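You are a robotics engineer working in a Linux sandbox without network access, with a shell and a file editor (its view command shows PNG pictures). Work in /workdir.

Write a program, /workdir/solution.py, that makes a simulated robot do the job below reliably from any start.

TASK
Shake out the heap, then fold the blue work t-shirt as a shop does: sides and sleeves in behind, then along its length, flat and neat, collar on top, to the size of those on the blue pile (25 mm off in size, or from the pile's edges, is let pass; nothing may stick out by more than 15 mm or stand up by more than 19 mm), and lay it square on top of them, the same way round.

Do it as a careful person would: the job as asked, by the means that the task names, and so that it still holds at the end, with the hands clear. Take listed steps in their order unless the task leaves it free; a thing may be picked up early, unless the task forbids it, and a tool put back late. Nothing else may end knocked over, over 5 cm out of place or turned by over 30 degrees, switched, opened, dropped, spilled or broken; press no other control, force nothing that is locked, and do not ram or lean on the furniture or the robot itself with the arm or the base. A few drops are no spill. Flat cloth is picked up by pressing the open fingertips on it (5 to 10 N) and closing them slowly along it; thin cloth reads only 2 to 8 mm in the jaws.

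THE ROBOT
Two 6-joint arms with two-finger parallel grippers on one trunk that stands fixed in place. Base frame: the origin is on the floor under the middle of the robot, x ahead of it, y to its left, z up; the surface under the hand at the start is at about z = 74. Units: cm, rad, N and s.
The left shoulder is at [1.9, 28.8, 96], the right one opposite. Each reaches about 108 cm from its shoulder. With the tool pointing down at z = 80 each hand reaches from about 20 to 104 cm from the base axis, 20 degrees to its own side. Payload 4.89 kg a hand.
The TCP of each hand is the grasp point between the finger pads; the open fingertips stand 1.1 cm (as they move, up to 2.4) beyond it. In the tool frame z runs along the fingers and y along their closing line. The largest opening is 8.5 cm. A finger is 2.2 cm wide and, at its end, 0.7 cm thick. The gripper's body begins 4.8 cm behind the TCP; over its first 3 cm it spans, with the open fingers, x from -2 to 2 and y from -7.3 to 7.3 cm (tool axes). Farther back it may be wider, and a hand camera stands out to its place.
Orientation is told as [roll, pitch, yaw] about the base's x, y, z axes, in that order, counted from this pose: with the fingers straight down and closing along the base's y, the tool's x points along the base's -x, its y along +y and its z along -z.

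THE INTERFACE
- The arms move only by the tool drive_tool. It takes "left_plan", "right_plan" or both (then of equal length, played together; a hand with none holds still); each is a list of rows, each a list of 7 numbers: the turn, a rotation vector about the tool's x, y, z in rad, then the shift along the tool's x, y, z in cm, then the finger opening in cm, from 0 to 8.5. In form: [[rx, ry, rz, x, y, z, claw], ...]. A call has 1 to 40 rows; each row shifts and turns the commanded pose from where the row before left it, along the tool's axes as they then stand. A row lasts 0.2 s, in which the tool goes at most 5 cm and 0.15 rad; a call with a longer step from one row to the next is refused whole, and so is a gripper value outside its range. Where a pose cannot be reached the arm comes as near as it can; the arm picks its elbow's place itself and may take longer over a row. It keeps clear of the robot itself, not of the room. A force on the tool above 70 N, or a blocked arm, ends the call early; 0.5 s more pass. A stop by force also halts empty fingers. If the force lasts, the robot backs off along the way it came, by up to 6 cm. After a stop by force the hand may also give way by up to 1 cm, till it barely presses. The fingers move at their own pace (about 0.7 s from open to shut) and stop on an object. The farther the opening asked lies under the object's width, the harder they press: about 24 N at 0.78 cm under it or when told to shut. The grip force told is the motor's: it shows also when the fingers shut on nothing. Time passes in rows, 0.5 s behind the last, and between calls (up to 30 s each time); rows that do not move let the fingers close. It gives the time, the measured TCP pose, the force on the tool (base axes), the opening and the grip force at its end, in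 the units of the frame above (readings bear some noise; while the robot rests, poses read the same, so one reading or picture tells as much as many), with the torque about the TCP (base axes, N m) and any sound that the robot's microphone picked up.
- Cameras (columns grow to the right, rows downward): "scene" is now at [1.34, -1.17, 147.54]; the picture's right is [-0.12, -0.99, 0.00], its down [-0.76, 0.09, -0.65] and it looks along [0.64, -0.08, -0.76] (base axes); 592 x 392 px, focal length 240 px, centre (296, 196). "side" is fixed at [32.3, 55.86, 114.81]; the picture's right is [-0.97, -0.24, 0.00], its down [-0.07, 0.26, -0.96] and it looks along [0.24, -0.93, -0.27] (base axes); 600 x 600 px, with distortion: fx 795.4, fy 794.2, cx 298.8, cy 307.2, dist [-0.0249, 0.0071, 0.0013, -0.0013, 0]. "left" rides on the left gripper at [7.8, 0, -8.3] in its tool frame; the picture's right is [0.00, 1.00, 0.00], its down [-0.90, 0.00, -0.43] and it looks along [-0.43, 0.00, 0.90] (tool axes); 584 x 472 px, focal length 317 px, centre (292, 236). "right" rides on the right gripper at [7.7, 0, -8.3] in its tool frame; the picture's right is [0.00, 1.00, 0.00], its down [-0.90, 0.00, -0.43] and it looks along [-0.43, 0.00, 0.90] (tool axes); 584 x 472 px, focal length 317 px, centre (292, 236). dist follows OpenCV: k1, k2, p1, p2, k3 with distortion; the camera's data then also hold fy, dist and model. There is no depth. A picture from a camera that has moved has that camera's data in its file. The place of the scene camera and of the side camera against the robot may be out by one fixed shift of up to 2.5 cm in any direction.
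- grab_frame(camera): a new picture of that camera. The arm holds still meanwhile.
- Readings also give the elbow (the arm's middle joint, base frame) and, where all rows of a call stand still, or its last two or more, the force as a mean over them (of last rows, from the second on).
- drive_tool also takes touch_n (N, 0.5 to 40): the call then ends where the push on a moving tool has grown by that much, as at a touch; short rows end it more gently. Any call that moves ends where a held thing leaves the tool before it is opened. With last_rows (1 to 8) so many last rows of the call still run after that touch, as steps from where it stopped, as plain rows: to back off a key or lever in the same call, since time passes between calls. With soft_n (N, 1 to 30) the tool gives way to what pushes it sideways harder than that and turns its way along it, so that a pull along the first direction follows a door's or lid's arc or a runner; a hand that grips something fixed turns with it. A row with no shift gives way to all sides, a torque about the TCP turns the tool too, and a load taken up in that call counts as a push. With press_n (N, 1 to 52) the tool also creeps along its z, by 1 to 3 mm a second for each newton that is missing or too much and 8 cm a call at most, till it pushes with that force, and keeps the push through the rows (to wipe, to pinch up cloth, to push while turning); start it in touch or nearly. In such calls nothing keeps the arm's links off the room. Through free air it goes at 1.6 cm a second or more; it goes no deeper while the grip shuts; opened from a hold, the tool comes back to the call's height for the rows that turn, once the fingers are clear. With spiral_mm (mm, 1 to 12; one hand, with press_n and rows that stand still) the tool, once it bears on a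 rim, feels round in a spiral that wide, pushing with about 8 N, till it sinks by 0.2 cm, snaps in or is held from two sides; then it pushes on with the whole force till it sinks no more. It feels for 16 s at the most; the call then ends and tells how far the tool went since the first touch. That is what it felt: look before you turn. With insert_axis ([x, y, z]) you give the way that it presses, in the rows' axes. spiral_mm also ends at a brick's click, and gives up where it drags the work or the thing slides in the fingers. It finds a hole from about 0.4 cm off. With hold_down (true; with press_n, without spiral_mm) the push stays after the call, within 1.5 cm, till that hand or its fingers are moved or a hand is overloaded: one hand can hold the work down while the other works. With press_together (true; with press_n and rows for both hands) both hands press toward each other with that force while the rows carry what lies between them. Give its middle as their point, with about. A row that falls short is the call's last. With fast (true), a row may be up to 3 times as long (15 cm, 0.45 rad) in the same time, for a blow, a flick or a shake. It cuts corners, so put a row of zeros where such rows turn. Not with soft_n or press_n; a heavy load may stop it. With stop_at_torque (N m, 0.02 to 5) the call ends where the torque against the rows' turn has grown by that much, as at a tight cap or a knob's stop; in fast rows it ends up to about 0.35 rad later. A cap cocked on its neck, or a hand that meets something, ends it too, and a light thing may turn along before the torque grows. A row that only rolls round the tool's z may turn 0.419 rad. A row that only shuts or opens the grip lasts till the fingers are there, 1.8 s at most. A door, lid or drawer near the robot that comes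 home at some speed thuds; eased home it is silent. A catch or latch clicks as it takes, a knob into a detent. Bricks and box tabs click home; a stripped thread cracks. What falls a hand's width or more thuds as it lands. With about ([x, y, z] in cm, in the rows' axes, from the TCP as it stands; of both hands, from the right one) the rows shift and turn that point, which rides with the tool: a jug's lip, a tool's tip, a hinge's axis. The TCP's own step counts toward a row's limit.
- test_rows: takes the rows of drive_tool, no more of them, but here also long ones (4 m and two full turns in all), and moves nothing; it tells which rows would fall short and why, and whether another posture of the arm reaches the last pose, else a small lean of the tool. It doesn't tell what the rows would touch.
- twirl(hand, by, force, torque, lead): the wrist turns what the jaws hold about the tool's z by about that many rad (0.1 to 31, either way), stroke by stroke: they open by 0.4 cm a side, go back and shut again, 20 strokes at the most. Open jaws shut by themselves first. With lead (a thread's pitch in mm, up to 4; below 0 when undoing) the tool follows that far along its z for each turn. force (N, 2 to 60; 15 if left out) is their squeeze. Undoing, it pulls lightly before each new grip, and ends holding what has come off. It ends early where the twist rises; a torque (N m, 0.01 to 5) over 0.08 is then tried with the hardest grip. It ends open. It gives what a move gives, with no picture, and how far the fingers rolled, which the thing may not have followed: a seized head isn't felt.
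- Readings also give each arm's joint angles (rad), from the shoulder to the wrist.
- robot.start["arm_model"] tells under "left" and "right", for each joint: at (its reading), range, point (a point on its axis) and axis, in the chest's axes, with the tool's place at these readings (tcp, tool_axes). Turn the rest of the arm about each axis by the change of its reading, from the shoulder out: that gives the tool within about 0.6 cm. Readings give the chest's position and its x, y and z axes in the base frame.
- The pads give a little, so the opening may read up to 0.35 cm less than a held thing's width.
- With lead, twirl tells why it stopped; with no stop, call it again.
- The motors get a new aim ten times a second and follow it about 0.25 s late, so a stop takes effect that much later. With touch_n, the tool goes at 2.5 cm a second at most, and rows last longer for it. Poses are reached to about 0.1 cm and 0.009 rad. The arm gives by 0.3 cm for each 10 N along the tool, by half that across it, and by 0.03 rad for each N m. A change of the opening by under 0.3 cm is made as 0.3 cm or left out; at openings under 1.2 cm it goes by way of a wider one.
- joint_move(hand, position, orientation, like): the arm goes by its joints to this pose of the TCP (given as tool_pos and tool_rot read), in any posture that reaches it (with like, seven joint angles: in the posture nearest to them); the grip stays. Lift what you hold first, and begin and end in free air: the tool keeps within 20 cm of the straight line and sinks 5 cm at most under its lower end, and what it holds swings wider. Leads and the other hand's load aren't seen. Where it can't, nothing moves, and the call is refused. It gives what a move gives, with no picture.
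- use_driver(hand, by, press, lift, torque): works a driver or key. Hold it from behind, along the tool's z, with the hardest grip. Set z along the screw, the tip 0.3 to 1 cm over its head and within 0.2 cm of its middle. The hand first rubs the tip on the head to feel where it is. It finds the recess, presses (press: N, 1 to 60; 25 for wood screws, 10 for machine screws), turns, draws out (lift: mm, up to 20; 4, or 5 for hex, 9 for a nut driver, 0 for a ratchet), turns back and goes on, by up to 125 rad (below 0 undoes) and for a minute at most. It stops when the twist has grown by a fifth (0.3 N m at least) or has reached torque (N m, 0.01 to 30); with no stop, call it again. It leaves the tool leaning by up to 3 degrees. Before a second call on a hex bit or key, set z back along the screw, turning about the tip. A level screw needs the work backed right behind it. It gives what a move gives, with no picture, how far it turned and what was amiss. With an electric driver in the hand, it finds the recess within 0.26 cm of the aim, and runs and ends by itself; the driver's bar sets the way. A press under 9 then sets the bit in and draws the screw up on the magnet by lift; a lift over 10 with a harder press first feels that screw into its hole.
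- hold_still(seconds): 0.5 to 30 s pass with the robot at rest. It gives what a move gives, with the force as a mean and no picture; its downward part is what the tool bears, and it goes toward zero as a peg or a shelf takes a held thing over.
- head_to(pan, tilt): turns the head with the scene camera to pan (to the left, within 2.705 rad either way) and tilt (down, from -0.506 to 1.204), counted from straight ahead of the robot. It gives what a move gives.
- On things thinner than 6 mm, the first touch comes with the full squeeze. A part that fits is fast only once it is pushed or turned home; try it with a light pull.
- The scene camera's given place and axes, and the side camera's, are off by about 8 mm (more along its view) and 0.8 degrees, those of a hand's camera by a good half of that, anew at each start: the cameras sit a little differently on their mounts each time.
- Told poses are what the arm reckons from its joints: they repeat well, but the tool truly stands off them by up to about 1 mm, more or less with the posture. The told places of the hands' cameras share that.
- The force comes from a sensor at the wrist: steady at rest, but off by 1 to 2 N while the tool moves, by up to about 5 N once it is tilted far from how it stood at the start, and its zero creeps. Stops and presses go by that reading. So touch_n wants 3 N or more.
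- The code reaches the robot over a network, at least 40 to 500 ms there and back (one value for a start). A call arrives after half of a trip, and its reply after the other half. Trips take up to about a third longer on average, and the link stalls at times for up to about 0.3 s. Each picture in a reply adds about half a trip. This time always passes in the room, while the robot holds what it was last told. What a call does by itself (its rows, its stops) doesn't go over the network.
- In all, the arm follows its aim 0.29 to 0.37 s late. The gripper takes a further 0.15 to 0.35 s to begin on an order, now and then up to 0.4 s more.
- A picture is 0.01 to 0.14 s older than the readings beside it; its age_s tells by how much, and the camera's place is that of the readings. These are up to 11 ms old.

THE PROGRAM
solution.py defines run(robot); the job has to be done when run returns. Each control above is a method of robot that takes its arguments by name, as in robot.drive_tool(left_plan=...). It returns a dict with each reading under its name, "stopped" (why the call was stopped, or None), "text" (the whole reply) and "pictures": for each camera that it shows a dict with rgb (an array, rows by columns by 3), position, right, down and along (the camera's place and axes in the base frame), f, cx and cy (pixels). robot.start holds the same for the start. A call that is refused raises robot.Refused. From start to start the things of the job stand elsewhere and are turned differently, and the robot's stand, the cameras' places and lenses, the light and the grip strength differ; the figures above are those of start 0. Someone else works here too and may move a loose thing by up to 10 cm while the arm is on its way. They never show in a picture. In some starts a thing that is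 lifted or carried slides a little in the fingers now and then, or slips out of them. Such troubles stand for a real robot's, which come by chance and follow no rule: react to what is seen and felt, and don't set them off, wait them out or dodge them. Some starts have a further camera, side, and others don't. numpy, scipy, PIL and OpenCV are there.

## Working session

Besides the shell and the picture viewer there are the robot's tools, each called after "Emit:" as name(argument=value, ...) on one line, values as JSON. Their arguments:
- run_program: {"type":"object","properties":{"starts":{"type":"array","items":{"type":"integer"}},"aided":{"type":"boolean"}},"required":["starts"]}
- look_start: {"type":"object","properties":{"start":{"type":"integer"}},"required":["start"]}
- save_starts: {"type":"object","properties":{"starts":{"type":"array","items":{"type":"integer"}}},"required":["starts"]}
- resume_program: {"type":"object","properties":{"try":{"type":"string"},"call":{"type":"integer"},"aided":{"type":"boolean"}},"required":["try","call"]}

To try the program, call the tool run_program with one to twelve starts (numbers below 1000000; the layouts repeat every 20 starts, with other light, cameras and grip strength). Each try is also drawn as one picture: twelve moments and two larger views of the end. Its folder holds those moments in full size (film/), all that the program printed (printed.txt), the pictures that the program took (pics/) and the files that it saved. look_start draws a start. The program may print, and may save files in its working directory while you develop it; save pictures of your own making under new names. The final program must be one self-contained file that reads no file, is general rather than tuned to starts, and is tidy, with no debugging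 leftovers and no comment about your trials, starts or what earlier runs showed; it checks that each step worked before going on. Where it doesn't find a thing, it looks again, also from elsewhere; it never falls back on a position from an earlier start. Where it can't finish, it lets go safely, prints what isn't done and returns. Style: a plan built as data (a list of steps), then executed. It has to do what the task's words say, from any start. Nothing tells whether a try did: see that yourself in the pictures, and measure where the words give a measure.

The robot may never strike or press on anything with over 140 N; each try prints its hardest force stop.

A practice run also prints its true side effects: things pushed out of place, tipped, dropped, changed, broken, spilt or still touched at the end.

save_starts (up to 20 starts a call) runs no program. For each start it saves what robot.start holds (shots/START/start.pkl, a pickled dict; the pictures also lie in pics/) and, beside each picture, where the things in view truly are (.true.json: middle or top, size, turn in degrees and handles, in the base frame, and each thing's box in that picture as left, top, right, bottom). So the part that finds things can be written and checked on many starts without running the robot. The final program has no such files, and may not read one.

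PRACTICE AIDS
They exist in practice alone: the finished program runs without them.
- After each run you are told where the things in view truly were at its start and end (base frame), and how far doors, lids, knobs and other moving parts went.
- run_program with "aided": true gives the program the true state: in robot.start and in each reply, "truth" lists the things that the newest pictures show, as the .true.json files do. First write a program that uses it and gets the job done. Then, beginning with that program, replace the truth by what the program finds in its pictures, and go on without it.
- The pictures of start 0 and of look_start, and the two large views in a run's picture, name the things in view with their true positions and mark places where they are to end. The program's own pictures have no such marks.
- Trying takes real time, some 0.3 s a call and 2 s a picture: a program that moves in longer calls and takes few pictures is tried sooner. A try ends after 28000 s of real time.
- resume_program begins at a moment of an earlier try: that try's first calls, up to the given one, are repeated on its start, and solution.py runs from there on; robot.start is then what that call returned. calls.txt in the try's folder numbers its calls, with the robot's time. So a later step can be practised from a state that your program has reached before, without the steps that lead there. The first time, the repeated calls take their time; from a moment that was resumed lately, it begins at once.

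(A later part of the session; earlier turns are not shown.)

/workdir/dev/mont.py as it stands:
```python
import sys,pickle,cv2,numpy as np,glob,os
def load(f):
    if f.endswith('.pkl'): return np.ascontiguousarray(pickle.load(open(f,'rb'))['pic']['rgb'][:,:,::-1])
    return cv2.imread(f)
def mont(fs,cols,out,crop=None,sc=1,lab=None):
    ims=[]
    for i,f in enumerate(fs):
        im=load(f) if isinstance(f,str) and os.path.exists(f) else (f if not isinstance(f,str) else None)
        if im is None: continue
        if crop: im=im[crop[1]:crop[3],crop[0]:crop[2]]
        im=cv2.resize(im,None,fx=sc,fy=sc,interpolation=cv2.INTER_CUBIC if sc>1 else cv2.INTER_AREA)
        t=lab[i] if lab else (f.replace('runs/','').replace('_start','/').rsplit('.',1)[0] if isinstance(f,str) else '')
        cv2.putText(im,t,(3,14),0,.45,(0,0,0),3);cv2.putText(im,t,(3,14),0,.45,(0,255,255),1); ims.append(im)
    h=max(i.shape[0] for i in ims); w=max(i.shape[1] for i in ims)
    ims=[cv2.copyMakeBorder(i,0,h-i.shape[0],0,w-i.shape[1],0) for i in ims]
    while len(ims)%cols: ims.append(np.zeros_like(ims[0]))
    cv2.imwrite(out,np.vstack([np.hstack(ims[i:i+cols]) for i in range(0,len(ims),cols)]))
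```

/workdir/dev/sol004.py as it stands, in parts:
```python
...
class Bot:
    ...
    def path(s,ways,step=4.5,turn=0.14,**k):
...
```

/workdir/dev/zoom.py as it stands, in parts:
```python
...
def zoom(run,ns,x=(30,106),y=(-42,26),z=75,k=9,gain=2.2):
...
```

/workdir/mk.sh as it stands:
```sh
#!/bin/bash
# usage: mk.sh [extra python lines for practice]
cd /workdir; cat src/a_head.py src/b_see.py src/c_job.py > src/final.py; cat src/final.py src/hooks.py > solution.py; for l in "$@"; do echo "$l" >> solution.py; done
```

```bash
cd /workdir; ls runs/; ls runs/011*/ | head -80; cat runs/011*/log.txt | cut -c1-260; cat dev/v.py dev/zoom.py dev/ed.py
```

```text
002_start0
003_start0
003_start1
003_start11
003_start13
003_start15
003_start2
003_start3
003_start4
003_start5
003_start6
003_start7
003_start9
004_start0
004_start1
004_start11
004_start13
004_start15
004_start2
004_start3
004_start4
004_start5
004_start6
004_start7
004_start9
005_start0
006_start6
007_start4
008_start4
009_start4
010_start4
011_start4
calls.txt
film
film.png
log.txt
p003.pkl
p005.pkl
p010.pkl
p012.pkl
p014.pkl
p016.pkl
p018.pkl
p020.pkl
p022.pkl
p024.pkl
p026.pkl
p028.pkl
p030.pkl
p032.pkl
p038.pkl
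p042.pkl
p044.pkl
p046.pkl
p051.pkl
p053.pkl
p059.pkl
p061.pkl
p064.pkl
p066.pkl
p072.pkl
p074.pkl
p076.pkl
p078.pkl
p085.pkl
p087.pkl
p089.pkl
p091.pkl
p093.pkl
p098.pkl
p102.pkl
p106.pkl
p108.pkl
p110.pkl
p112.pkl
pics
printed.txt
s048.jpg
s049.jpg
s050.jpg
s052.jpg
s054.jpg
s056.jpg
s057.jpg
s058.jpg
s060.jpg
s062.jpg
s067.jpg
s068.jpg
s069.jpg
s070.jpg
solution.py
texts.txt
v032_take_hem.pkl
v044_lay_face_down.pkl
v051_scene.pkl
v053_scene.pkl
v059_scene.pkl
v061_scene.pkl
v066_fold_sides.pkl
v074_fold_length.pkl
v091_pile.pkl
v110_pile.pkl
STEP find_pile None
#1 t=82.3 dt=1.3 n=0 r=1 |[52.2,44.1,108.0] w=4.53 F=[0,0,0] |[52.3,-44.1,108.2] w=4.47 F=[-1,-1,0] 
#2 t=83.7 dt=1.4 n=3 r=2 |[58.4,40.1,116.0] w=8.53 F=[0,0,0] |[37.9,-37.8,131.9] w=4.08 F=[0,0,0] 
#3 pic left [77.1,[[50.3,-39.2,74.3],[50.5,9.5,75.0],[96.9,18.1,76.0],[95.3,-46.6,75.7]],[86.4,-16.3,74.6],0.73]
#4 t=86.2 dt=2.5 n=2 r=3 |[62.8,40.0,120.2] w=8.53 F=[1,0,0] |[38.0,-38.0,132.0] w=4.08 F=[0,0,0] 
  neck (F(77.4,49.4,195.5deg,0.0x0.0),0.42)
  collar (F(77.4,49.2,195.5deg,36.1x27.7),0.42) ((14.2,14.0),(14.0,13.9),(13.8,13.6),(13.4,13.3),(13.4,13.3))
  pile F(77.4,49.2,195.5deg,36.1x27.7) 77.0
#6 t=89.2 dt=3.0 n=4 r=2 |[60.0,44.4,87.4] w=0.0 F=[0,0,0] |[38.0,-38.0,132.0] w=4.08 F=[0,0,0] 
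#7 t=93.3 dt=4.1 n=10 r=5 |[60.0,44.4,80.2] w=0.0 F=[0,0,0] |[38.0,-38.0,132.0] w=4.08 F=[0,1,0] stopped in row 9 (left hand): the force on the tool changed by as much as was asked; the c
#8 t=95.1 dt=1.8 n=1 r=5 |[60.0,44.3,90.3] w=4.0 F=[0,0,0] |[38.0,-38.0,132.0] w=4.08 F=[0,0,0] 
#9 t=97.2 dt=2.1 n=3 r=3 |[68.4,44.3,115.9] w=8.53 F=[0,0,0] |[38.0,-38.0,132.0] w=4.08 F=[0,0,0] 
#11 t=98.8 dt=1.6 n=2 r=2 |[64.6,44.3,113.5] w=8.53 F=[0,0,0] |[38.0,-38.0,132.0] w=4.08 F=[0,0,0] 
#13 t=101.6 dt=2.8 n=3 r=3 |[65.0,14.5,113.6] w=8.53 F=[-1,0,0] |[38.0,-38.0,132.0] w=4.08 F=[0,0,0] 
#15 t=104.3 dt=2.7 n=3 r=2 |[67.4,38.3,93.1] w=8.53 F=[0,0,0] |[38.0,-38.0,132.0] w=4.08 F=[0,1,0] 
#17 t=106.6 dt=2.3 n=5 r=2 |[60.4,33.8,91.4] w=8.53 F=[1,0,0] |[38.0,-38.0,132.0] w=4.08 F=[0,0,0] 
#19 t=108.4 dt=1.8 n=3 r=2 |[48.1,23.7,110.4] w=8.53 F=[0,-1,0] |[38.0,-38.0,132.0] w=4.08 F=[0,0,0] 
#21 t=110.6 dt=2.2 n=4 r=2 |[61.3,35.6,111.8] w=8.53 F=[0,-1,0] |[38.1,-38.0,132.0] w=4.08 F=[0,0,0] 
#23 t=112.7 dt=2.1 n=4 r=2 |[61.7,34.0,112.4] w=8.53 F=[0,0,0] |[38.0,-38.0,132.0] w=4.08 F=[0,0,0] 
  mount [-2.1,3.4,-6.3,-0.2,-0.3,-1.8]
#25 t=115.8 dt=3.1 n=5 r=4 |[63.7,44.4,115.3] w=8.53 F=[-1,0,0] |[37.9,-38.0,132.0] w=4.08 F=[0,0,-1] 
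#27 t=117.7 dt=1.9 n=2 r=2 |[68.3,44.4,118.2] w=8.53 F=[0,0,0] |[38.0,-38.0,132.0] w=4.08 F=[0,0,-1] 
  neck (F(77.4,49.3,195.5deg,0.0x0.0),0.45)
  collar (F(77.5,48.9,195.5deg,35.8x27.5),0.45) ((14.0,14.0),(13.9,13.9),(13.6,13.6),(13.3,13.3),(13.3,13.3))
  pile F(77.5,48.9,195.5deg,35.8x27.5) 77.83
STEP take_hem None
#29 t=121.2 dt=3.5 n=5 r=3 |[58.7,-8.9,115.8] w=8.53 F=[-1,0,0] |[38.1,-38.0,132.0] w=4.08 F=[0,0,0] 
#31 t=123.6 dt=2.4 n=2 r=2 |[62.8,-9.1,120.0] w=8.53 F=[1,-1,0] |[38.0,-38.0,132.0] w=4.08 F=[0,1,0] 
  pairs ((2.8,[[51.2,-39.0],[50.8,8.8]]),(2.09,[[101.0,-48.2],[100.2,19.0]]),(2.06,[[96.8,-49.5],[100.2,19.0]]))
  pinch (left,right) (([51.8,7.8],-3.13),([52.1,-37.9],3.15))
#33 t=128.1 dt=4.5 n=15 r=10 |[51.9,7.8,76.9] w=4.0 F=[0,0,0] |[52.2,-37.8,77.0] w=4.05 F=[0,0,0] 
#34 t=135.4 dt=7.3 n=8 r=83 |[51.9,7.8,76.6] w=0.28 F=[-1,-3,7] |[52.2,-37.7,76.6] w=0.45 F=[1,2,7] 
#35 t=138.6 dt=3.2 n=10 r=37 |[46.2,18.7,149.9] w=0.28 F=[0,-1,-1] |[46.3,-23.0,149.6] w=0.25 F=[0,2,-1] 
#36 t=140.8 dt=2.2 n=20 r=13 |[46.2,21.3,149.8] w=0.28 F=[1,-3,0] |[46.3,-25.7,149.7] w=0.25 F=[0,4,-1] stopped in row 4 (left hand): the force on the tool changed by as much as was asked; the c
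#37 t=144.2 dt=3.4 n=12 r=19 |[46.0,20.9,150.0] w=0.28 F=[0,-2,0] |[46.1,-24.8,150.0] w=0.25 F=[1,3,-1] 
#38 pic scene [149.9,[[46.7,-23.5,147.7],[46.3,19.5,149.3],[49.3,24.5,92.6],[43.6,-25.9,93.3]],[48.1,-3.3,83.7],0.1]
  hang (63.75,True) 45.72 print True
STEP lay_face_down None
#39 t=154.3 dt=10.1 n=40 r=70 |[82.9,20.4,92.0] w=3.48 F=[0,0,1] |[98.1,-10.3,77.7] w=0.25 F=[0,1,1] 
#40 t=156.7 dt=2.4 n=7 r=14 |[83.0,20.3,92.0] w=3.48 F=[0,0,0] |[89.3,-31.2,92.0] w=3.55 F=[0,0,0] 
#41 t=159.1 dt=2.4 n=6 r=2 |[58.5,-9.0,116.0] w=8.47 F=[0,0,0] |[38.0,-38.0,131.9] w=4.05 F=[0,0,0] 
#42 pic left [77.1,[[99.3,-8.3,75.1],[98.1,-0.7,75.8],[46.1,20.7,74.1],[50.6,-34.1,76.2]],[36.3,-12.4,74.2],0.76]
#43 t=160.6 dt=1.5 n=2 r=1 |[62.7,-9.0,120.2] w=8.47 F=[1,0,0] |[38.0,-38.0,132.0] w=4.05 F=[0,0,0] 
  neck (F(34.3,-13.0,7.8deg,0.0x0.0),0.17)
SETBACK lay_face_down the shirt lies face up
STEP fold_sides F(34.3,-13.0,7.3deg,68.4x0.0)
#45 t=163.1 dt=2.5 n=6 r=3 |[38.1,45.9,132.1] w=4.0 F=[0,0,0] |[38.0,-37.9,132.0] w=4.05 F=[0,0,0] 
  scene [-1.8,7.6,2.0,-0.1,8.5,-15.7]
#47 t=164.6 dt=1.5 n=1 r=1 |[38.0,46.1,132.1] w=4.0 F=[0,0,0] |[38.0,-37.9,132.0] w=4.05 F=[0,0,0] 
  pinch (right) (([50.5,17.7],0.13))
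#48 t=167.4 dt=2.8 n=10 r=6 |[38.0,46.1,132.1] w=4.0 F=[0,0,0] |[50.5,17.6,77.0] w=3.55 F=[0,1,0] 
#49 t=170.8 dt=3.4 n=8 r=29 |[38.0,46.1,132.1] w=4.0 F=[0,0,0] |[50.5,17.7,76.8] w=0.35 F=[0,-1,6] 
#50 t=173.5 dt=2.7 n=8 r=24 |[38.0,46.1,132.1] w=4.0 F=[0,0,0] |[54.2,-10.4,77.1] w=0.33 F=[2,2,1] 
#51 pic scene [77.5,[[99.3,-8.3,75.1],[97.9,-0.7,75.6],[50.5,-7.2,75.9],[50.6,-34.1,76.3]],[36.2,-13.0,74.2],0.66]
  edges ((12.8,21.2),(13.4,25.7),(14.0,27.0),(14.6,28.2),(15.2,6.0),(15.7,14.1),(15.7,16.1),(14.7,14.0),(13.2,12.7))
#52 t=175.3 dt=1.8 n=1 r=12 |[38.0,46.1,132.1] w=4.0 F=[0,0,0] |[53.0,-11.7,77.2] w=0.33 F=[3,2,1] 
#53 pic scene [77.6,[[99.1,-8.4,74.9],[97.2,0.1,75.6],[49.3,-8.6,75.9],[50.7,-34.2,76.3]],[35.9,-14.0,74.2],0.64]
  edges ((12.0,21.2),(12.4,25.7),(12.8,29.4),(13.4,21.0),(14.1,8.3),(14.9,17.4),(15.3,16.2),(14.7,13.8),(13.7,12.7))
#54 t=178.3 dt=3.0 n=4 r=20 |[38.0,46.1,132.1] w=4.0 F=[0,0,0] |[53.2,-13.8,86.5] w=3.52 F=[2,2,0] 
#55 t=180.5 dt=2.2 n=5 r=5 |[38.0,46.1,132.1] w=4.0 F=[0,0,0] |[38.2,-38.0,132.0] w=4.05 F=[0,1,0] 
  pinch (left) (([54.5,-37.0],0.13))
#56 t=183.9 dt=3.4 n=12 r=8 |[54.1,-37.1,77.3] w=3.52 F=[0,0,1] |[38.2,-38.1,132.0] w=4.05 F=[0,1,0] 
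#57 t=191.6 dt=7.7 n=8 r=68 |[54.3,-37.1,76.9] w=0.45 F=[2,1,8] |[38.2,-38.1,132.1] w=4.05 F=[0,1,0] 
#58 t=194.1 dt=2.5 n=7 r=29 |[51.4,-12.7,77.4] w=0.4 F=[0,-1,4] |[38.2,-38.1,132.0] w=4.05 F=[0,0,0] 
#59 pic scene [77.5,[[98.9,-8.7,74.8],[96.8,0.6,75.6],[49.7,-7.6,76.1],[48.4,-11.0,76.5]],[36.8,-14.5,74.6],0.55]
  edges ((10.9,14.2),(11.6,14.3),(12.5,14.7),(8.6,15.0),(-2.7,15.2),(0.0,15.4),(15.5,15.5),(15.0,14.2),(14.1,12.7))
#60 t=196.1 dt=2.0 n=2 r=18 |[50.2,-10.9,77.3] w=0.4 F=[1,-1,4] |[38.2,-38.1,132.0] w=4.05 F=[0,0,0] 
#61 pic scene [77.4,[[98.2,-9.1,74.8],[96.6,0.3,75.6],[48.9,-5.7,76.0],[47.3,-9.2,76.4]],[35.5,-12.6,74.2],0.55]
  edges ((13.5,12.2),(13.8,12.5),(15.7,12.8),(10.3,13.3),(0.4,14.0),(3.8,14.5),(15.7,14.8),(15.0,13.8),(13.8,12.8))
#62 t=199.9 dt=3.8 n=4 r=41 |[50.0,-9.0,86.6] w=3.52 F=[0,0,0] |[38.2,-38.1,132.0] w=4.05 F=[0,0,0] 
#63 t=201.9 dt=2.0 n=3 r=4 |[58.4,-9.0,116.1] w=8.53 F=[0,0,-1] |[38.0,-38.0,132.0] w=4.05 F=[1,0,0] 
#64 pic left [78.0,[[97.9,-9.4,74.7],[96.6,0.2,75.6],[49.2,-3.7,75.8],[47.8,-6.9,77.0]],[35.7,-10.7,74.2],0.55]
#65 t=203.4 dt=1.5 n=2 r=2 |[62.8,-9.0,120.2] w=8.53 F=[1,-1,0] |[38.0,-38.0,132.0] w=4.05 F=[0,0,0] 
  neck (F(33.5,-10.3,6.3deg,0.0x0.0),0.59)
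  collar (F(33.6,-11.5,6.3deg,66.9x30.2),0.59) ((13.9,11.2),(14.5,12.1),(14.6,12.8),(14.7,13.5),(14.7,14.1),(15.0,15.0),(15.4,15.4),(15.6,15.6),(15.0,15.3),(14.3,14.4))
SETBACK fold_sides the sides have not folded in evenly
STEP fold_length F(33.6,-11.5,6.3deg,66.9x30.2)
  pinch (left,right) (([97.0,7.4],0.12),([99.8,-16.6],0.12))
#67 t=207.2 dt=3.8 n=11 r=12 |[97.1,7.5,77.4] w=4.53 F=[1,0,0] |[99.7,-16.7,77.3] w=4.53 F=[0,1,0] 
#68 t=210.9 dt=3.7 n=8 r=55 |[97.5,7.5,76.9] w=0.35 F=[0,-3,7] |[99.9,-16.6,76.9] w=0.35 F=[-1,3,7] 
#69 t=215.4 dt=4.5 n=16 r=92 |[40.0,2.6,78.1] w=0.35 F=[1,0,0] |[43.0,-23.9,78.2] w=0.33 F=[2,2,0] 
#70 t=218.3 dt=2.9 n=6 r=47 |[39.5,6.5,91.6] w=2.55 F=[0,0,0] |[43.4,-27.9,91.8] w=2.52 F=[0,0,0] 
#71 t=221.6 dt=3.3 n=10 r=5 |[58.6,-9.1,115.9] w=8.53 F=[0,0,-1] |[38.2,-37.9,132.0] w=4.05 F=[0,0,0] 
#72 pic left [79.3,[[44.9,-20.1,75.0],[42.7,5.1,75.7],[48.8,-3.3,75.2],[47.1,-7.0,76.7]],[35.1,-10.0,74.2],0.34]
#73 t=223.1 dt=1.5 n=2 r=2 |[62.8,-9.0,120.2] w=8.53 F=[1,0,0] |[38.0,-37.9,132.0] w=4.05 F=[0,0,-1] 
  neck (F(33.3,-9.0,4.8deg,0.0x0.0),0.68)
  collar (F(33.5,-11.2,4.8deg,36.6x35.2),0.68) ((15.2,11.1),(17.0,15.7),(16.5,16.9),(17.4,17.9),(18.3,17.8))
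SETBACK fold_length the folded shirt is not the size of the pile
STEP lay_on_pile F(33.5,-11.2,4.8deg,36.6x35.2)
#75 t=225.4 dt=2.3 n=5 r=4 |[64.0,44.1,115.4] w=8.53 F=[0,0,0] |[38.0,-38.0,132.0] w=4.05 F=[0,0,0] 
#77 t=227.0 dt=1.6 n=2 r=2 |[68.6,44.1,118.1] w=8.53 F=[0,0,0] |[38.0,-38.0,131.9] w=4.05 F=[0,0,0] 
  neck (F(77.4,49.3,195.0deg,0.0x0.0),0.46)
  collar (F(77.6,48.8,195.0deg,35.8x27.5),0.46) ((14.0,14.0),(13.9,13.9),(13.6,13.6),(13.4,13.1),(13.5,13.2))
  pile F(77.6,48.8,195.0deg,35.8x27.5) 77.83
  pinch (left,right) (([39.7,2.8],-3.06),([41.9,-23.2],3.23))
#79 t=231.4 dt=4.4 n=15 r=13 |[40.0,2.9,76.9] w=6.05 F=[0,0,1] |[42.0,-23.3,77.3] w=6.05 F=[0,0,0] 
#80 t=238.7 dt=7.3 n=8 r=121 |[40.1,2.7,76.8] w=0.75 F=[0,-3,9] |[42.0,-23.2,76.9] w=0.4 F=[-1,3,8] 
#81 t=244.8 dt=6.1 n=26 r=96 |[37.9,51.4,113.4] w=0.65 F=[2,-7,-1] |[45.1,26.8,112.9] w=0.4 F=[0,9,0] 
#82 t=249.0 dt=4.2 n=15 r=79 |[67.6,59.5,81.9] w=0.65 F=[3,-21,0] |[73.9,34.8,81.7] w=0.25 F=[-3,23,2] 
#83 t=252.7 dt=3.7 n=5 r=69 |[63.7,62.9,94.1] w=4.53 F=[0,-1,0] |[72.2,31.4,94.0] w=4.47 F=[1,3,0] 
#84 t=256.1 dt=3.4 n=8 r=7 |[64.0,44.3,115.3] w=8.53 F=[-1,0,-1] |[37.9,-37.9,132.1] w=4.0 F=[0,0,0] 
#85 pic left [84.0,[[67.1,40.3,79.5],[68.2,66.4,75.1],[60.0,53.1,80.9],[29.6,50.5,68.3]],[60.7,54.5,81.1],0.34]
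#86 t=257.7 dt=1.6 n=2 r=2 |[68.4,44.3,118.1] w=8.53 F=[0,0,0] |[38.1,-38.0,132.0] w=4.0 F=[0,1,0] 
#88 t=259.2 dt=1.5 n=2 r=2 |[64.0,44.2,115.3] w=8.53 F=[-1,0,0] |[38.0,-38.0,132.0] w=4.0 F=[0,0,0] 
#90 t=261.7 dt=2.5 n=2 r=3 |[68.5,44.1,118.1] w=8.53 F=[0,0,0] |[38.0,-38.0,132.0] w=4.0 F=[0,0,0] 
#92 t=264.2 dt=2.5 n=6 r=3 |[60.4,15.3,85.0] w=8.53 F=[1,-1,0] |[38.0,-38.0,132.0] w=4.0 F=[0,0,-1] 
#94 t=265.7 dt=1.5 n=2 r=2 |[60.4,15.4,100.0] w=8.53 F=[1,-1,0] |[38.0,-38.0,132.0] w=4.0 F=[0,1,-1] 
#95 t=268.0 dt=2.3 n=7 r=3 |[48.3,29.3,85.3] w=2.0 F=[0,0,0] |[38.0,-38.0,132.0] w=4.0 F=[0,0,0] 
#96 t=271.5 dt=3.5 n=6 r=20 |[48.2,29.3,80.1] w=2.05 F=[0,0,3] |[38.0,-38.0,132.0] w=4.0 F=[0,0,0] stopped in row 6 (left hand): the force on the tool changed by as much as was asked; the c
#97 t=272.7 dt=1.2 n=1 r=9 |[48.3,29.4,89.0] w=2.0 F=[0,0,0] |[38.0,-38.0,132.0] w=4.0 F=[0,0,0] 
#98 pic left [84.0,[[67.1,40.3,79.5],[68.2,66.4,75.1],[60.0,53.1,80.9],[29.6,50.5,68.3]],[60.7,54.4,81.1],0.34]
#99 t=274.4 dt=1.7 n=3 r=2 |[45.4,40.2,85.3] w=2.0 F=[0,0,0] |[38.0,-38.0,132.0] w=4.0 F=[0,0,0] 
#100 t=277.4 dt=3.0 n=6 r=72 |[45.4,40.2,80.9] w=2.0 F=[-1,0,3] |[38.0,-38.0,132.0] w=4.0 F=[0,0,0] stopped in row 6 (left hand): the force on the tool changed by as much as was asked; the c
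#101 t=278.5 dt=1.1 n=1 r=33 |[45.3,40.2,89.7] w=2.0 F=[0,0,0] |[38.0,-38.0,132.0] w=4.0 F=[0,0,0] 
#102 pic left [83.9,[[67.0,40.3,79.5],[68.2,66.4,75.1],[60.0,53.1,80.9],[29.7,50.4,68.2]],[60.7,54.5,81.1],0.34]
#103 t=280.2 dt=1.7 n=3 r=9 |[42.6,50.9,85.3] w=2.0 F=[1,0,0] |[38.0,-38.0,132.0] w=4.0 F=[1,0,0] 
#104 t=283.3 dt=3.1 n=6 r=47 |[42.6,51.0,80.8] w=2.0 F=[-1,0,3] |[38.0,-38.0,132.0] w=4.0 F=[0,1,0] stopped in row 6 (left hand): the force on the tool changed by as much as was asked; the c
#105 t=284.3 dt=1.0 n=1 r=14 |[42.5,50.9,89.7] w=2.0 F=[0,0,0] |[38.0,-38.0,132.0] w=4.0 F=[0,0,0] 
#106 pic left [83.9,[[67.0,40.3,79.5],[68.2,66.4,75.1],[60.0,53.1,80.9],[29.7,50.3,68.1]],[60.6,54.5,81.1],0.34]
#107 t=286.4 dt=2.1 n=4 r=3 |[64.1,44.1,115.2] w=8.53 F=[-1,0,-1] |[38.0,-38.0,132.0] w=4.0 F=[0,0,0] 
#109 t=288.2 dt=1.8 n=2 r=2 |[68.4,44.3,118.1] w=8.53 F=[0,-1,0] |[38.0,-38.0,132.0] w=4.0 F=[0,0,0] 
#111 t=290.6 dt=2.4 n=6 r=3 |[60.3,15.3,85.0] w=8.53 F=[1,-1,1] |[38.0,-38.0,132.0] w=4.0 F=[1,0,0] 
#113 t=293.0 dt=2.4 n=6 r=4 |[38.0,46.1,131.8] w=4.0 F=[0,0,0] |[38.1,-38.0,132.0] w=4.0 F=[0,1,0] 
import sys,glob,pickle,cv2,numpy as np,os
sys.path.insert(0,'/workdir/dev')
from mont import mont,load
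def view(f,x=(26,110),y=(-52,34),sc=1.25,edge=False):
    d=pickle.load(open(f,'rb')); im=(255*(d['view']/255.)**.85).astype('u1')
    if f.endswith('pile.pkl'): x,y=(30,90),(14,74); sc*=84/60
    im=cv2.resize(im,None,fx=sc,fy=sc,interpolation=cv2.INTER_CUBIC); k=4*sc
    if edge and d['mask'] is not None:
        for c in cv2.findContours(d['mask'].astype('u1'),0,1)[0]: cv2.polylines(im,[(c*sc).astype('i4')],True,(0,255,255),1)
    for m in d['marks']:
        P=((np.atleast_2d(np.array(m,float))[:,:2]-[16,-64])[:,::-1]*k).astype('i4')
        if len(P)==1: cv2.circle(im,tuple(map(int,P[0])),4,(0,0,255),1)
        else: cv2.polylines(im,[P],len(P)>2,(0,255,0),1)
    im=np.ascontiguousarray(im[int((x[0]-16)*k):int((x[1]-16)*k),int((y[0]+64)*k):int((y[1]+64)*k)][::-1,::-1])
    for a in range(30,110,10): cv2.putText(im,f'-{a}',(0,int((x[1]-a)*k)+3),0,.33,(0,0,200),1)
    for a in range(-50,80,10): cv2.putText(im,f'|{a}',(int((y[1]-a)*k)-1,im.shape[0]-3),0,.33,(0,0,200),1)
    return im
def views(pats,cols,out='/workdir/tmp/a.png',**k):
    fs=[f for p in pats for f in sorted(glob.glob('/workdir/runs/'+p))]
    ims=[view(f,**k) if os.path.basename(f)[0]=='v' else load(f) for f in fs]
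    w=ims[0].shape[1]; ims=[i if i.shape[1]==w else cv2.resize(i,(w,int(i.shape[0]*w/i.shape[1])),interpolation=cv2.INTER_AREA) for i in ims]
    mont(ims,cols,out,lab=[f.split('runs/')[1].replace('_start','/').replace('.pkl','')[4:] for f in fs])
import sys,pickle,glob; sys.path.insert(0,'/workdir/src'); sys.path.insert(0,'/workdir/dev')
from final import *
from mont import mont
def zoom(run,ns,x=(30,106),y=(-42,26),z=75,k=9,gain=2.2):
    ps=[]
    for n in ns:
        d=pickle.load(open(glob.glob(f'/workdir/runs/{run}/p{n:03d}.pkl')[0],'rb')); p=d['pic']
        if d.get('mount') is not None: p=remounted(p,d['mount'])
        if p['f']>300 and p['f']<400: p['last_row']=p['cy']+.12*p['f']
        ps.append(p)
    X,Y=np.meshgrid(np.arange(x[1],x[0],-1/k),np.arange(y[1],y[0],-1/k),indexing='ij')
    v,ok=resample(ps,np.dstack([X,Y,X*0+z])); b=blue(v); g=v.mean(2); m=np.median(g[b])
    im=np.where(b[...,None],np.clip(128+(g-m)/m*128*gain,0,255)[...,None]*[1,.95,.85],v[...,::-1]).astype('u1').copy()
    for a in range(30,110,10): cv2.putText(im,f'-{a}',(0,int((x[1]-a)*k)+3),0,.4,(0,0,200),1)
    for a in range(-50,80,10): cv2.putText(im,f'|{a}',(int((y[1]-a)*k)-1,im.shape[0]-3),0,.4,(0,0,200),1)
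    return im
import re
A,B,C,H='/workdir/src/a_head.py','/workdir/src/b_see.py','/workdir/src/c_job.py','/workdir/src/hooks.py'
def sub(f,a,b):
    s=open(f).read(); assert s.count(a)==1,(f,a,s.count(a)); open(f,'w').write(s.replace(a,b))
def subdef(f,name,new):
    s=open(f).read(); m=re.search(r'^def '+name+r'\(.*?(?=^\S|\Z)',s,re.S|re.M); assert m,name
    open(f,'w').write(s[:m.start()]+(new.strip('\n')+'\n\n\n' if new.strip() else '')+s[m.end():])
```

View /workdir/start0/pics/000_scene.png

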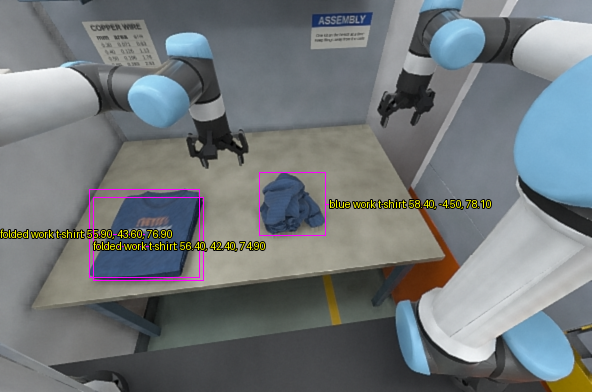

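```bash
cd /workdir; ./mk.sh; python -c "
import sys; sys.path.insert(0,'dev')
from zoom import *
mont([zoom('011*',(42,44),k=8),zoom('011*',(64,66),k=8),zoom('011*',(72,74),k=8)],3,'tmp/a.png')"; ls runs/010*/ | tr '\n' ' '; ls dev tmp | tr '\n' ' '
```

```text
calls.txt film film.png log.txt p003.pkl p005.pkl p010.pkl p012.pkl p014.pkl p016.pkl p018.pkl p020.pkl p022.pkl p024.pkl p026.pkl p028.pkl p030.pkl p032.pkl p038.pkl p042.pkl p044.pkl p050.pkl p054.pkl p056.pkl p062.pkl p066.pkl p068.pkl p074.pkl p078.pkl p080.pkl p090.pkl p092.pkl p097.pkl p099.pkl p101.pkl p103.pkl p110.pkl p112.pkl p114.pkl p116.pkl p118.pkl pics printed.txt solution.py texts.txt v032_take_hem.pkl v044_take_hem.pkl v056_take_hem.pkl v068_turn_round.pkl v080_lay_face_down.pkl v092_fold_sides.pkl v099_fold_length.pkl v116_pile.pkl dev: base.py ed.py expA.py expB.py expC.py fit0.py hooks.py kin.py kmock.py lib0.py lib1.py mock.py mont.py see0.py show.py sol004.py v.py zoom.py  tmp: a.png b.png geo.py m m0.png m1.png src_010 t1.py t2.py t3.py t4.py t5.py t6.py t7.py t8.py t9.py top.png 
```

View /workdir/tmp/a.png

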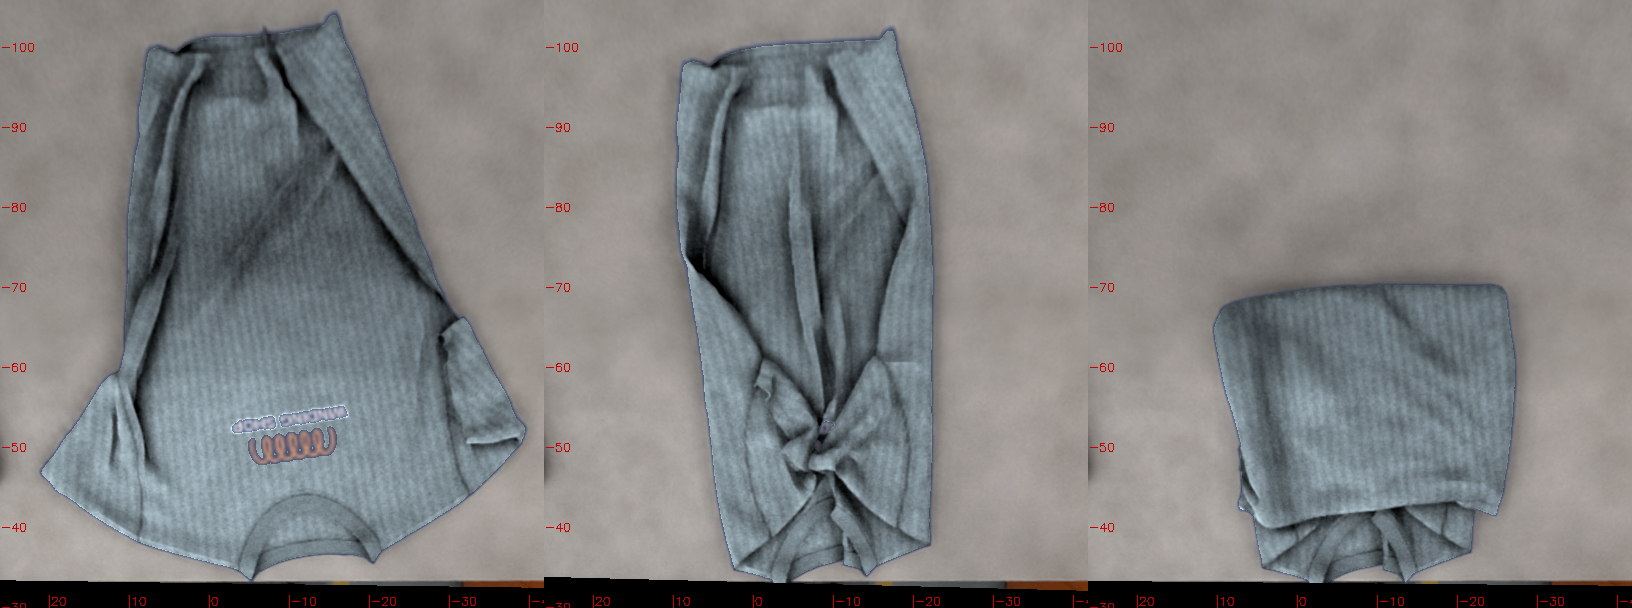

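```bash
cd /workdir; grep -h "pic \|STEP" runs/010*/log.txt | cut -c1-160; grep -ho "lies_open[^,}]*" -r runs/00[5-9]*/log.txt | sort | uniq -c | tail -5; for r in 007 008 009; do echo $r; grep -h " pic " runs/$r*/log.txt | cut -c1-150 | tail -12; done; cat tmp/t5.py; cat dev/kmock.py; cat dev/kin.py
```

```text
STEP find_pile None
#3 pic left [77.1,[[50.3,-39.2,74.3],[50.5,9.5,75.0],[96.9,18.1,76.0],[95.3,-46.6,75.7]],[86.4,-16.3,74.6],0.73]
STEP take_hem None
#38 pic scene [150.2,[[46.5,-23.3,148.0],[46.2,18.6,149.3],[47.0,22.6,92.8],[43.6,-27.2,93.5]],[48.1,-3.4,84.0],0.09]
#42 pic left [76.9,[[100.6,-35.0,74.5],[101.6,9.0,74.9],[44.8,11.1,75.7],[45.6,-40.0,76.1]],[35.0,-15.1,74.2],0.93]
#50 pic scene [151.4,[[48.7,-15.7,80.9],[44.3,23.9,93.0],[48.0,18.5,147.8],[45.9,-28.4,118.9]],[46.0,-15.3,148.2],0.09]
#54 pic left [76.7,[[32.3,-30.9,74.1],[44.2,14.2,74.2],[99.6,11.4,75.0],[71.9,-43.4,74.3]],[100.7,-25.5,74.2],0.89]
#62 pic scene [149.2,[[46.7,-23.5,147.7],[46.2,18.7,148.1],[44.3,21.4,92.0],[43.5,-26.3,92.9]],[48.3,-4.8,83.5],0.08]
STEP turn_round None
#66 pic left [81.8,[[86.8,4.9,75.0],[42.2,5.8,74.6],[50.0,9.8,74.4],[63.9,-44.5,74.9]],[49.6,-15.3,74.2],0.47]
#74 pic scene [149.3,[[46.5,19.9,148.9],[46.3,-24.2,148.5],[49.2,-24.8,91.9],[43.8,22.4,93.1]],[45.6,0.6,82.6],0.08]
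STEP lay_face_down None
#78 pic left [77.2,[[103.0,1.7,76.0],[106.3,-8.4,76.3],[54.9,-33.4,74.1],[50.7,13.5,76.6]],[40.6,-14.2,74.2],0.71]
STEP fold_sides F(38.7,-14.3,10.5deg,68.6x0.0)
#90 pic left [77.8,[[103.0,1.6,75.9],[106.0,-8.2,76.6],[52.9,-20.9,76.3],[55.0,-8.5,74.5]],[41.0,-13.8,74.2],0.56]
STEP fold_length F(39.2,-13.7,10.5deg,67.5x30.9)
#97 pic left [80.9,[[38.9,1.9,76.4],[48.0,-29.6,74.2],[49.3,-23.3,75.0],[52.4,-10.4,74.5]],[38.2,-15.5,74.2],0.31]
STEP lay_on_pile F(36.6,-14.4,7.5deg,34.7x32.2)
#110 pic left [82.8,[[69.5,69.8,77.7],[72.9,33.0,76.3],[70.9,33.5,79.4],[59.4,51.0,78.5]],[75.7,49.1,78.1],0.33]
      2 lies_open': 0.63
      3 lies_open': 0.73
      2 lies_open': 0.74
      2 lies_open': 0.91
      2 lies_open': 0.95
007
#26 pic right {'top_z': 79.1, 'own_corners': [[102.5, -17.2, 74.4], [96.8, 20.8, 75.2], [47.9, -3.9, 77.0], [48.2, -12.4, 77.0]], 'lies_open': 0.63, '
#28 pic right {'top_z': 79.1, 'own_corners': [[102.5, -17.2, 74.4], [96.8, 20.8, 75.2], [47.9, -3.9, 77.0], [48.2, -12.4, 77.0]], 'lies_open': 0.63, '
#33 pic right {'top_z': 79.1, 'own_corners': [[102.3, -16.7, 74.6], [98.8, 5.9, 77.0], [48.0, -3.9, 76.9], [48.4, -12.5, 77.0]], 'lies_open': 0.6, 'ne
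#35 pic right {'top_z': 79.1, 'own_corners': [[102.3, -16.7, 74.6], [98.8, 5.9, 77.0], [48.0, -3.9, 76.9], [48.4, -12.5, 77.0]], 'lies_open': 0.6, 'ne
#40 pic right {'top_z': 81.5, 'own_corners': [[47.9, -20.2, 79.8], [46.0, 1.9, 76.1], [46.6, -3.6, 76.8], [46.6, -12.3, 76.9]], 'lies_open': 0.33, 'ne
#42 pic right {'top_z': 81.5, 'own_corners': [[47.9, -20.2, 79.8], [46.0, 1.9, 76.1], [46.6, -3.6, 76.8], [46.6, -12.3, 76.9]], 'lies_open': 0.33, 'ne
#46 pic scene {'top_z': 117.8, 'own_corners': [[37.5, -24.3, 84.8], [39.3, 7.3, 90.5], [40.5, -1.6, 88.9], [41.5, -17.4, 85.2]], 'lies_open': 0.09, 'n
#48 pic scene {'top_z': 117.2, 'own_corners': [[77.6, 32.5, 85.4], [71.6, 65.3, 90.6], [74.3, 57.9, 89.0], [79.2, 35.8, 85.5]], 'lies_open': 0.09, 'ne
#50 pic scene {'top_z': 84.3, 'own_corners': [[74.9, 34.0, 75.8], [64.1, 62.5, 74.4], [70.3, 56.2, 78.0], [79.8, 33.8, 75.4]], 'lies_open': 0.34, 'nec
#51 pic right {'top_z': 84.3, 'own_corners': [[74.9, 34.0, 75.8], [64.1, 62.5, 74.4], [70.3, 56.2, 78.0], [79.8, 33.8, 75.4]], 'lies_open': 0.34, 'nec
#54 pic left {'top_z': 81.4, 'own_corners': [[74.9, 34.0, 75.8], [64.1, 62.4, 74.4], [70.3, 56.2, 78.0], [79.8, 33.9, 75.4]], 'lies_open': 0.35, 'neck
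#56 pic left {'top_z': 81.4, 'own_corners': [[74.9, 34.0, 75.8], [64.1, 62.4, 74.4], [70.3, 56.2, 78.0], [79.8, 33.9, 75.4]], 'lies_open': 0.35, 'neck
008
#40 pic left [79.6,[[89.8,-18.6,75.0],[90.0,-4.1,76.8],[54.5,11.7,76.6],[49.7,-44.0,76.2]],[42.7,-14.1,74.4],0.63]
#42 pic left
#47 pic left [80.0,[[89.8,-19.0,74.9],[89.8,-4.5,76.9],[63.8,-19.9,74.5],[49.8,-44.0,76.2]],[42.8,-14.2,74.4],0.53]
#49 pic left
#53 pic scene [82.9,[[63.8,-31.9,76.0],[48.8,-18.2,75.3],[59.4,-23.9,74.5],[47.2,-46.0,76.3]],[41.2,-14.5,74.4],0.28]
#56 pic left [82.7,[[63.8,-31.9,76.0],[48.5,-19.4,75.7],[59.4,-23.8,74.5],[47.2,-46.0,76.2]],[41.2,-14.7,74.4],0.28]
#58 pic left
#62 pic scene [108.3,[[65.9,-33.5,90.4],[58.7,-21.4,92.5],[55.2,-22.5,84.9],[60.6,-38.4,96.4]],[52.5,-11.1,104.5],0.13]
#64 pic scene [86.3,[[68.3,35.8,78.1],[67.1,46.4,79.3],[57.6,46.9,83.8],[70.6,32.6,82.3]],[68.5,61.5,80.4],0.23]
#65 pic left
#68 pic left [85.7,[[68.3,35.8,78.1],[67.0,46.4,79.3],[57.3,46.8,83.7],[70.2,32.6,82.9]],[70.6,62.6,77.2],0.25]
#70 pic left
009
#42 pic left
#48 pic left [78.8,[[102.4,-8.8,74.6],[100.8,1.7,74.7],[50.1,-3.0,77.7],[52.3,-12.8,74.5]],[39.4,-16.0,74.2],0.59]
#50 pic left
#55 pic scene [80.4,[[72.5,-6.0,74.6],[67.6,2.5,74.6],[48.3,1.0,74.5],[54.2,-10.6,74.6]],[42.6,-13.6,74.2],0.26]
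#58 pic left [80.2,[[71.4,-6.4,74.6],[66.6,2.3,75.0],[47.5,-0.4,74.5],[54.4,-11.3,74.6]],[43.0,-15.1,74.2],0.27]
#60 pic left
#65 pic scene [112.8,[[65.1,21.3,76.5],[64.5,19.8,92.2],[57.2,11.5,108.9],[63.1,-24.1,91.7]],[61.3,-8.0,102.0],0.14]
#67 pic scene [83.3,[[59.3,40.5,78.1],[51.2,63.1,74.6],[64.6,56.8,81.5],[58.4,21.8,76.0]],[67.2,37.5,81.0],0.32]
#68 pic left
#71 pic left [83.4,[[59.3,40.5,78.1],[51.0,63.2,74.2],[64.6,57.3,81.9],[58.4,21.8,76.0]],[66.9,37.7,80.7],0.33]
#73 pic left
#75 pic left
import sys,os; sys.path.insert(0,'/workdir/dev'); sys.path.insert(0,'/workdir')
from mock import *
os.chdir('/workdir/tmp/m'); os.system('rm -f *.pkl')
import solution as S,inspect
n=int(sys.argv[1]); T=lambda P:P@R2(.16).T+[36.5,-14]
OUT2=OUT.copy(); OUT2[6:8,1]*=.6; strip=OUT.copy(); strip[:,1]=strip[:,1].clip(-14.,14.); pack=strip.copy(); pack[:,0]=pack[:,0].clip(0,36)
heap=np.array([(48,-12),(55,-18),(70,-14),(68,4),(52,6)]); W=dict(span=72,hangs=[(47,False),(50,False),(67,True),(67,True)])
def state():
    st=[f.function for f in inspect.stack()]; step=S._S['step']
    if step=='find_pile' or (step=='shake_out' and W.get('trail') is None): return [heap]
    if step=='shake_out': return [np.array([(55,-8),(64,-8),(64,-40),(56,-40)]) if W['trail']=='right' else np.array([(55,-14),(64,-14),(64,20),(56,20)])]
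    if step=='take_hem': return [np.array([(88,28),(42,-4),(88,-42)])] if len(W['hangs'])==3 else [np.array([(42,11),(42,-37),(90,-42),(90,17)])]
    if step=='turn_round': return [np.array([(40,8),(88,8),(88,-40),(40,-40)])]
    if step=='lay_face_down': return [T(OUT2)]
    if step=='fold_sides': return [T(OUT2 if 'align_scene' in st else strip)]
    return [T(pack)] if 'survey' in st or 'look_at_pile' in st else []
def pics(cam,s):
    st=[f.function for f in inspect.stack()]; onpile=any(k in st for k in ('find_pile','look_at_pile','_final'))
    return {'pic':render(camera(s,cam),texture(state(),pile_of(n)),77.6 if onpile else 74.5,lambda p:S.remounted(p,np.array([.4,-.3,.9,.008,-.006,.007]))),'truth':None}
_t=S.trail
def trail(a,h): _t(a,h); W['trail']=h
S.trail=trail; _h=S.hang
def hang(job):
    r=W['hangs'][0]; W['span']=46.5 if r[1] else 72 if len(W['hangs'])==4 else 67; _h(job); W['hangs'].pop(0); job.print_seen=len(W['hangs'])==1; return r
S.hang=hang
S.corner_pairs=lambda v,m,j:[(2,np.array([(42,-4),(88,-42)] if len(W['hangs'])==3 else [(42,11),(42,-37)],float))]
m=KMock(n,pics)
def touch(s):
    x={h:ARM[h].fk(s.q[h])[0] for h in ARM}
    return x['left'][2]<80.4 if S._S['step']=='find_pile' else np.linalg.norm(x['left']-x['right'])>W['span']
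m.touch=touch
S._S['stop_at']=[s.do.__name__ for s in S.PLAN]+['find_pile','shake_out','take_hem','turn_round','lay_face_down','fold_sides','fold_length','lay_on_pile']
S.run(m); print('t',m.t)
import sys,os; sys.path.insert(0,'/workdir/dev')
from kin import *
import kin,pickle
def segd(a,b,c,d):
    t=np.linspace(0,1,9)[:,None]; return np.linalg.norm((a+t*(b-a))[:,None]-(c+t*(d-c))[None],axis=2).min()
def caps(h,q):
    x,Q,P,A=ARM[h].fk(q); o=A[1]*(1 if h=='left' else -1)
    return [(P[1],P[2]-o*13.2,6),(P[2],P[3],5),(P[3]+o*3,P[4],4.5),(P[4]+(P[4]-x+Q[:,2]*24.2)*.3,x-Q[:,2]*24.2,4.2),(x-Q[:,2]*27,x-Q[:,2]*9,4.2),(x-Q[:,2]*8,x,3),(x+Q@[7.8,0,-8.3],x+Q@[7.8,0,-8.3],2.5),(x+Q@[0,5,-6],x+Q@[0,-5,-6],2.3)],P
class KMock:
    class Refused(Exception): pass
    def __init__(s,n,pics):
        s.start=pickle.load(open(f'/workdir/shots/{n}/start.pkl','rb')); s.t=0; s.pics=pics; s.n=0
        s.start['truth']=__import__('json').load(open(f'/workdir/shots/{n}/pics/000_scene.true.json'))['things']
        s.q={h:np.array(s.start[h+'_joint angles'])[[0,1,3,4,5,6]] for h in ARM}; s.w={h:8.5 for h in ARM}
    def rep(s,**k):
        s.n+=1; o=dict(t=round(s.t,1),stopped=None,text='',pictures={})
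        for h in ARM:
            x,Q,_,_=ARM[h].fk(s.q[h]); o[h+'_tool_pos']=x.round(2).tolist(); o[h+'_tool_rot']=Rot.from_matrix(Q@R0.T).as_euler('xyz').tolist(); o[h+'_grip_width']=max(s.w[h],.35); o[h+'_wrist_force']=[0,0,0]
        return {**o,**k}
    def head_to(s,**k): s.t+=1.2; return s.rep()
    def hold_still(s,seconds): s.t+=seconds; return s.rep()
    def grab_frame(s,camera):
        d=s.pics(camera,s); return s.rep(pictures={camera:d['pic']},truth=d['truth'])
    def drive_tool(s,fast=False,**k):
        pl={h:k[h+'_plan'] for h in ARM if h+'_plan' in k}; cur={h:ARM[h].fk(s.q[h])[:2] for h in pl}; N=len(list(pl.values())[0]); assert N<=40; msgs={}
        for i in range(N):
            for h in pl:
                r=np.array(pl[h][i]); assert np.linalg.norm(r[:3])<=.15*(3 if fast else 1)+1e-6 and np.linalg.norm(r[3:6])<=5*(3 if fast else 1)+1e-6 and 0<=r[6]<=8.5,r
                x,Q=cur[h]; cur[h]=(x+Q@r[3:6],Q@Rot.from_rotvec(r[:3]).as_matrix()); s.w[h]=r[6]
                q,e=ARM[h].ik(*cur[h],s.q[h]); dq=np.abs(q-s.q[h]).max(); s.q[h]=q
                if e>.4: msgs[h+' short']=(i,round(e,1),cur[h][0].round())
                if dq>.7: msgs[h+' jointstep']=(i,round(dq,2))
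                if abs(np.sin(q[4]))<.2: msgs[h+' singular']=(i,)
            C={h:caps(h,s.q[h]) for h in ARM}
            if C['right'][1][3][1]<-52.5: msgs['right wall']=(i,C['right'][1][3].round())
            if C['left'][1][3][1]>61: msgs['left wall']=(i,C['left'][1][3].round())
            for h in ARM:
                for a,b_,r in C[h][0]:
                    for p in (a,b_):
                        if p[0]+r>83 and p[2]+r>131: msgs[h+' shelf']=(i,p.round())
            g=min((segd(a,b_,c,d)-r-r2,ia,ib) for ia,(a,b_,r) in enumerate(C['left'][0]) for ib,(c,d,r2) in enumerate(C['right'][0]))
            if g[0]<4 and g[0]<msgs.get('arms',(0,[9]))[1][0]: msgs['arms']=(i,np.round(g,1).tolist())
                
            if 'touch_n' in k and s.touch(s): break
        s.t+=N*.2+.7
        if msgs: print('call',s.n+1,[f.function for f in __import__('inspect').stack()[3:7]],msgs)
        if 'touch_n' in k: return s.rep(stopped='touch')
        return s.rep()
import numpy as np,pickle
from scipy.spatial.transform import Rotation as Rot
R0=np.diag([-1.,1,-1])
def rot(roll=0,pitch=0,yaw=0): return Rot.from_euler('xyz',[roll,pitch,yaw]).as_matrix()@R0
def rodr(a,t):
    K=np.array([[0,-a[2],a[1]],[a[2],0,-a[0]],[-a[1],a[0],0]]); return np.eye(3)+np.sin(t)*K+(1-np.cos(t))*K@K
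class Arm:
    def __init__(s,m,chest=(0,0,96)):
        I=[0,1,3,4,5,6]
        s.q0=np.array(m['at'])[I]; s.rng=np.array(m['range'])[I]; s.pt=np.array(m['point'])[I]+chest; s.ax=np.array(m['axis'])[I]; s.ax/=np.linalg.norm(s.ax,axis=1)[:,None]
        s.tcp=np.array(m['tcp'])+chest; s.R=Rot.from_matrix(np.array(m['tool_axes']).T).as_matrix()
    def fk(s,q):
        R=np.eye(3); t=np.zeros(3); P=[];A=[]
        for i in range(6):
            p=R@s.pt[i]+t; a=R@s.ax[i]; P.append(p);A.append(a)
            M=rodr(a,q[i]-s.q0[i]); R=M@R; t=M@(t-p)+p
        return R@s.tcp+t,R@s.R,np.array(P),np.array(A)
    def ik(s,p,R,q,it=60):
        q=np.array(q,float)
        for _ in range(it):
            x,Q,P,A=s.fk(q); e=np.r_[p-x,30*Rot.from_matrix(R@Q.T).as_rotvec()]
            if np.abs(e).max()<.02: break
            J=np.vstack([np.cross(A,x-P).T,30*A.T])
            d=J.T@np.linalg.solve(J@J.T+4*np.eye(6),e); d*=min(1,.3/np.abs(d).max())
            q=np.clip(q+d,s.rng[:,0],s.rng[:,1])
        return q,np.linalg.norm(e)
    def follow(s,poses,q=None):
        q=s.q0 if q is None else q; x,Q,_,_=s.fk(q); out=[]
        for p,R in poses:
            p=np.array(p,float); rv=Rot.from_matrix(Q.T@R).as_rotvec(); n=int(max(np.linalg.norm(p-x)/4,np.linalg.norm(rv)/.12))+1; w=0; m5=9
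            for i in range(1,n+1):
                q,e=s.ik(x+(p-x)*i/n,Q@Rot.from_rotvec(rv*i/n).as_matrix(),q); w=max(w,e); m5=min(m5,abs(np.sin(q[4])))
            x,Q=p,R; out.append((q,w,m5))
        return out
am=pickle.load(open('/workdir/shots/0/start.pkl','rb'))['arm_model']
ARM={h:Arm(am[h]) for h in am}
```

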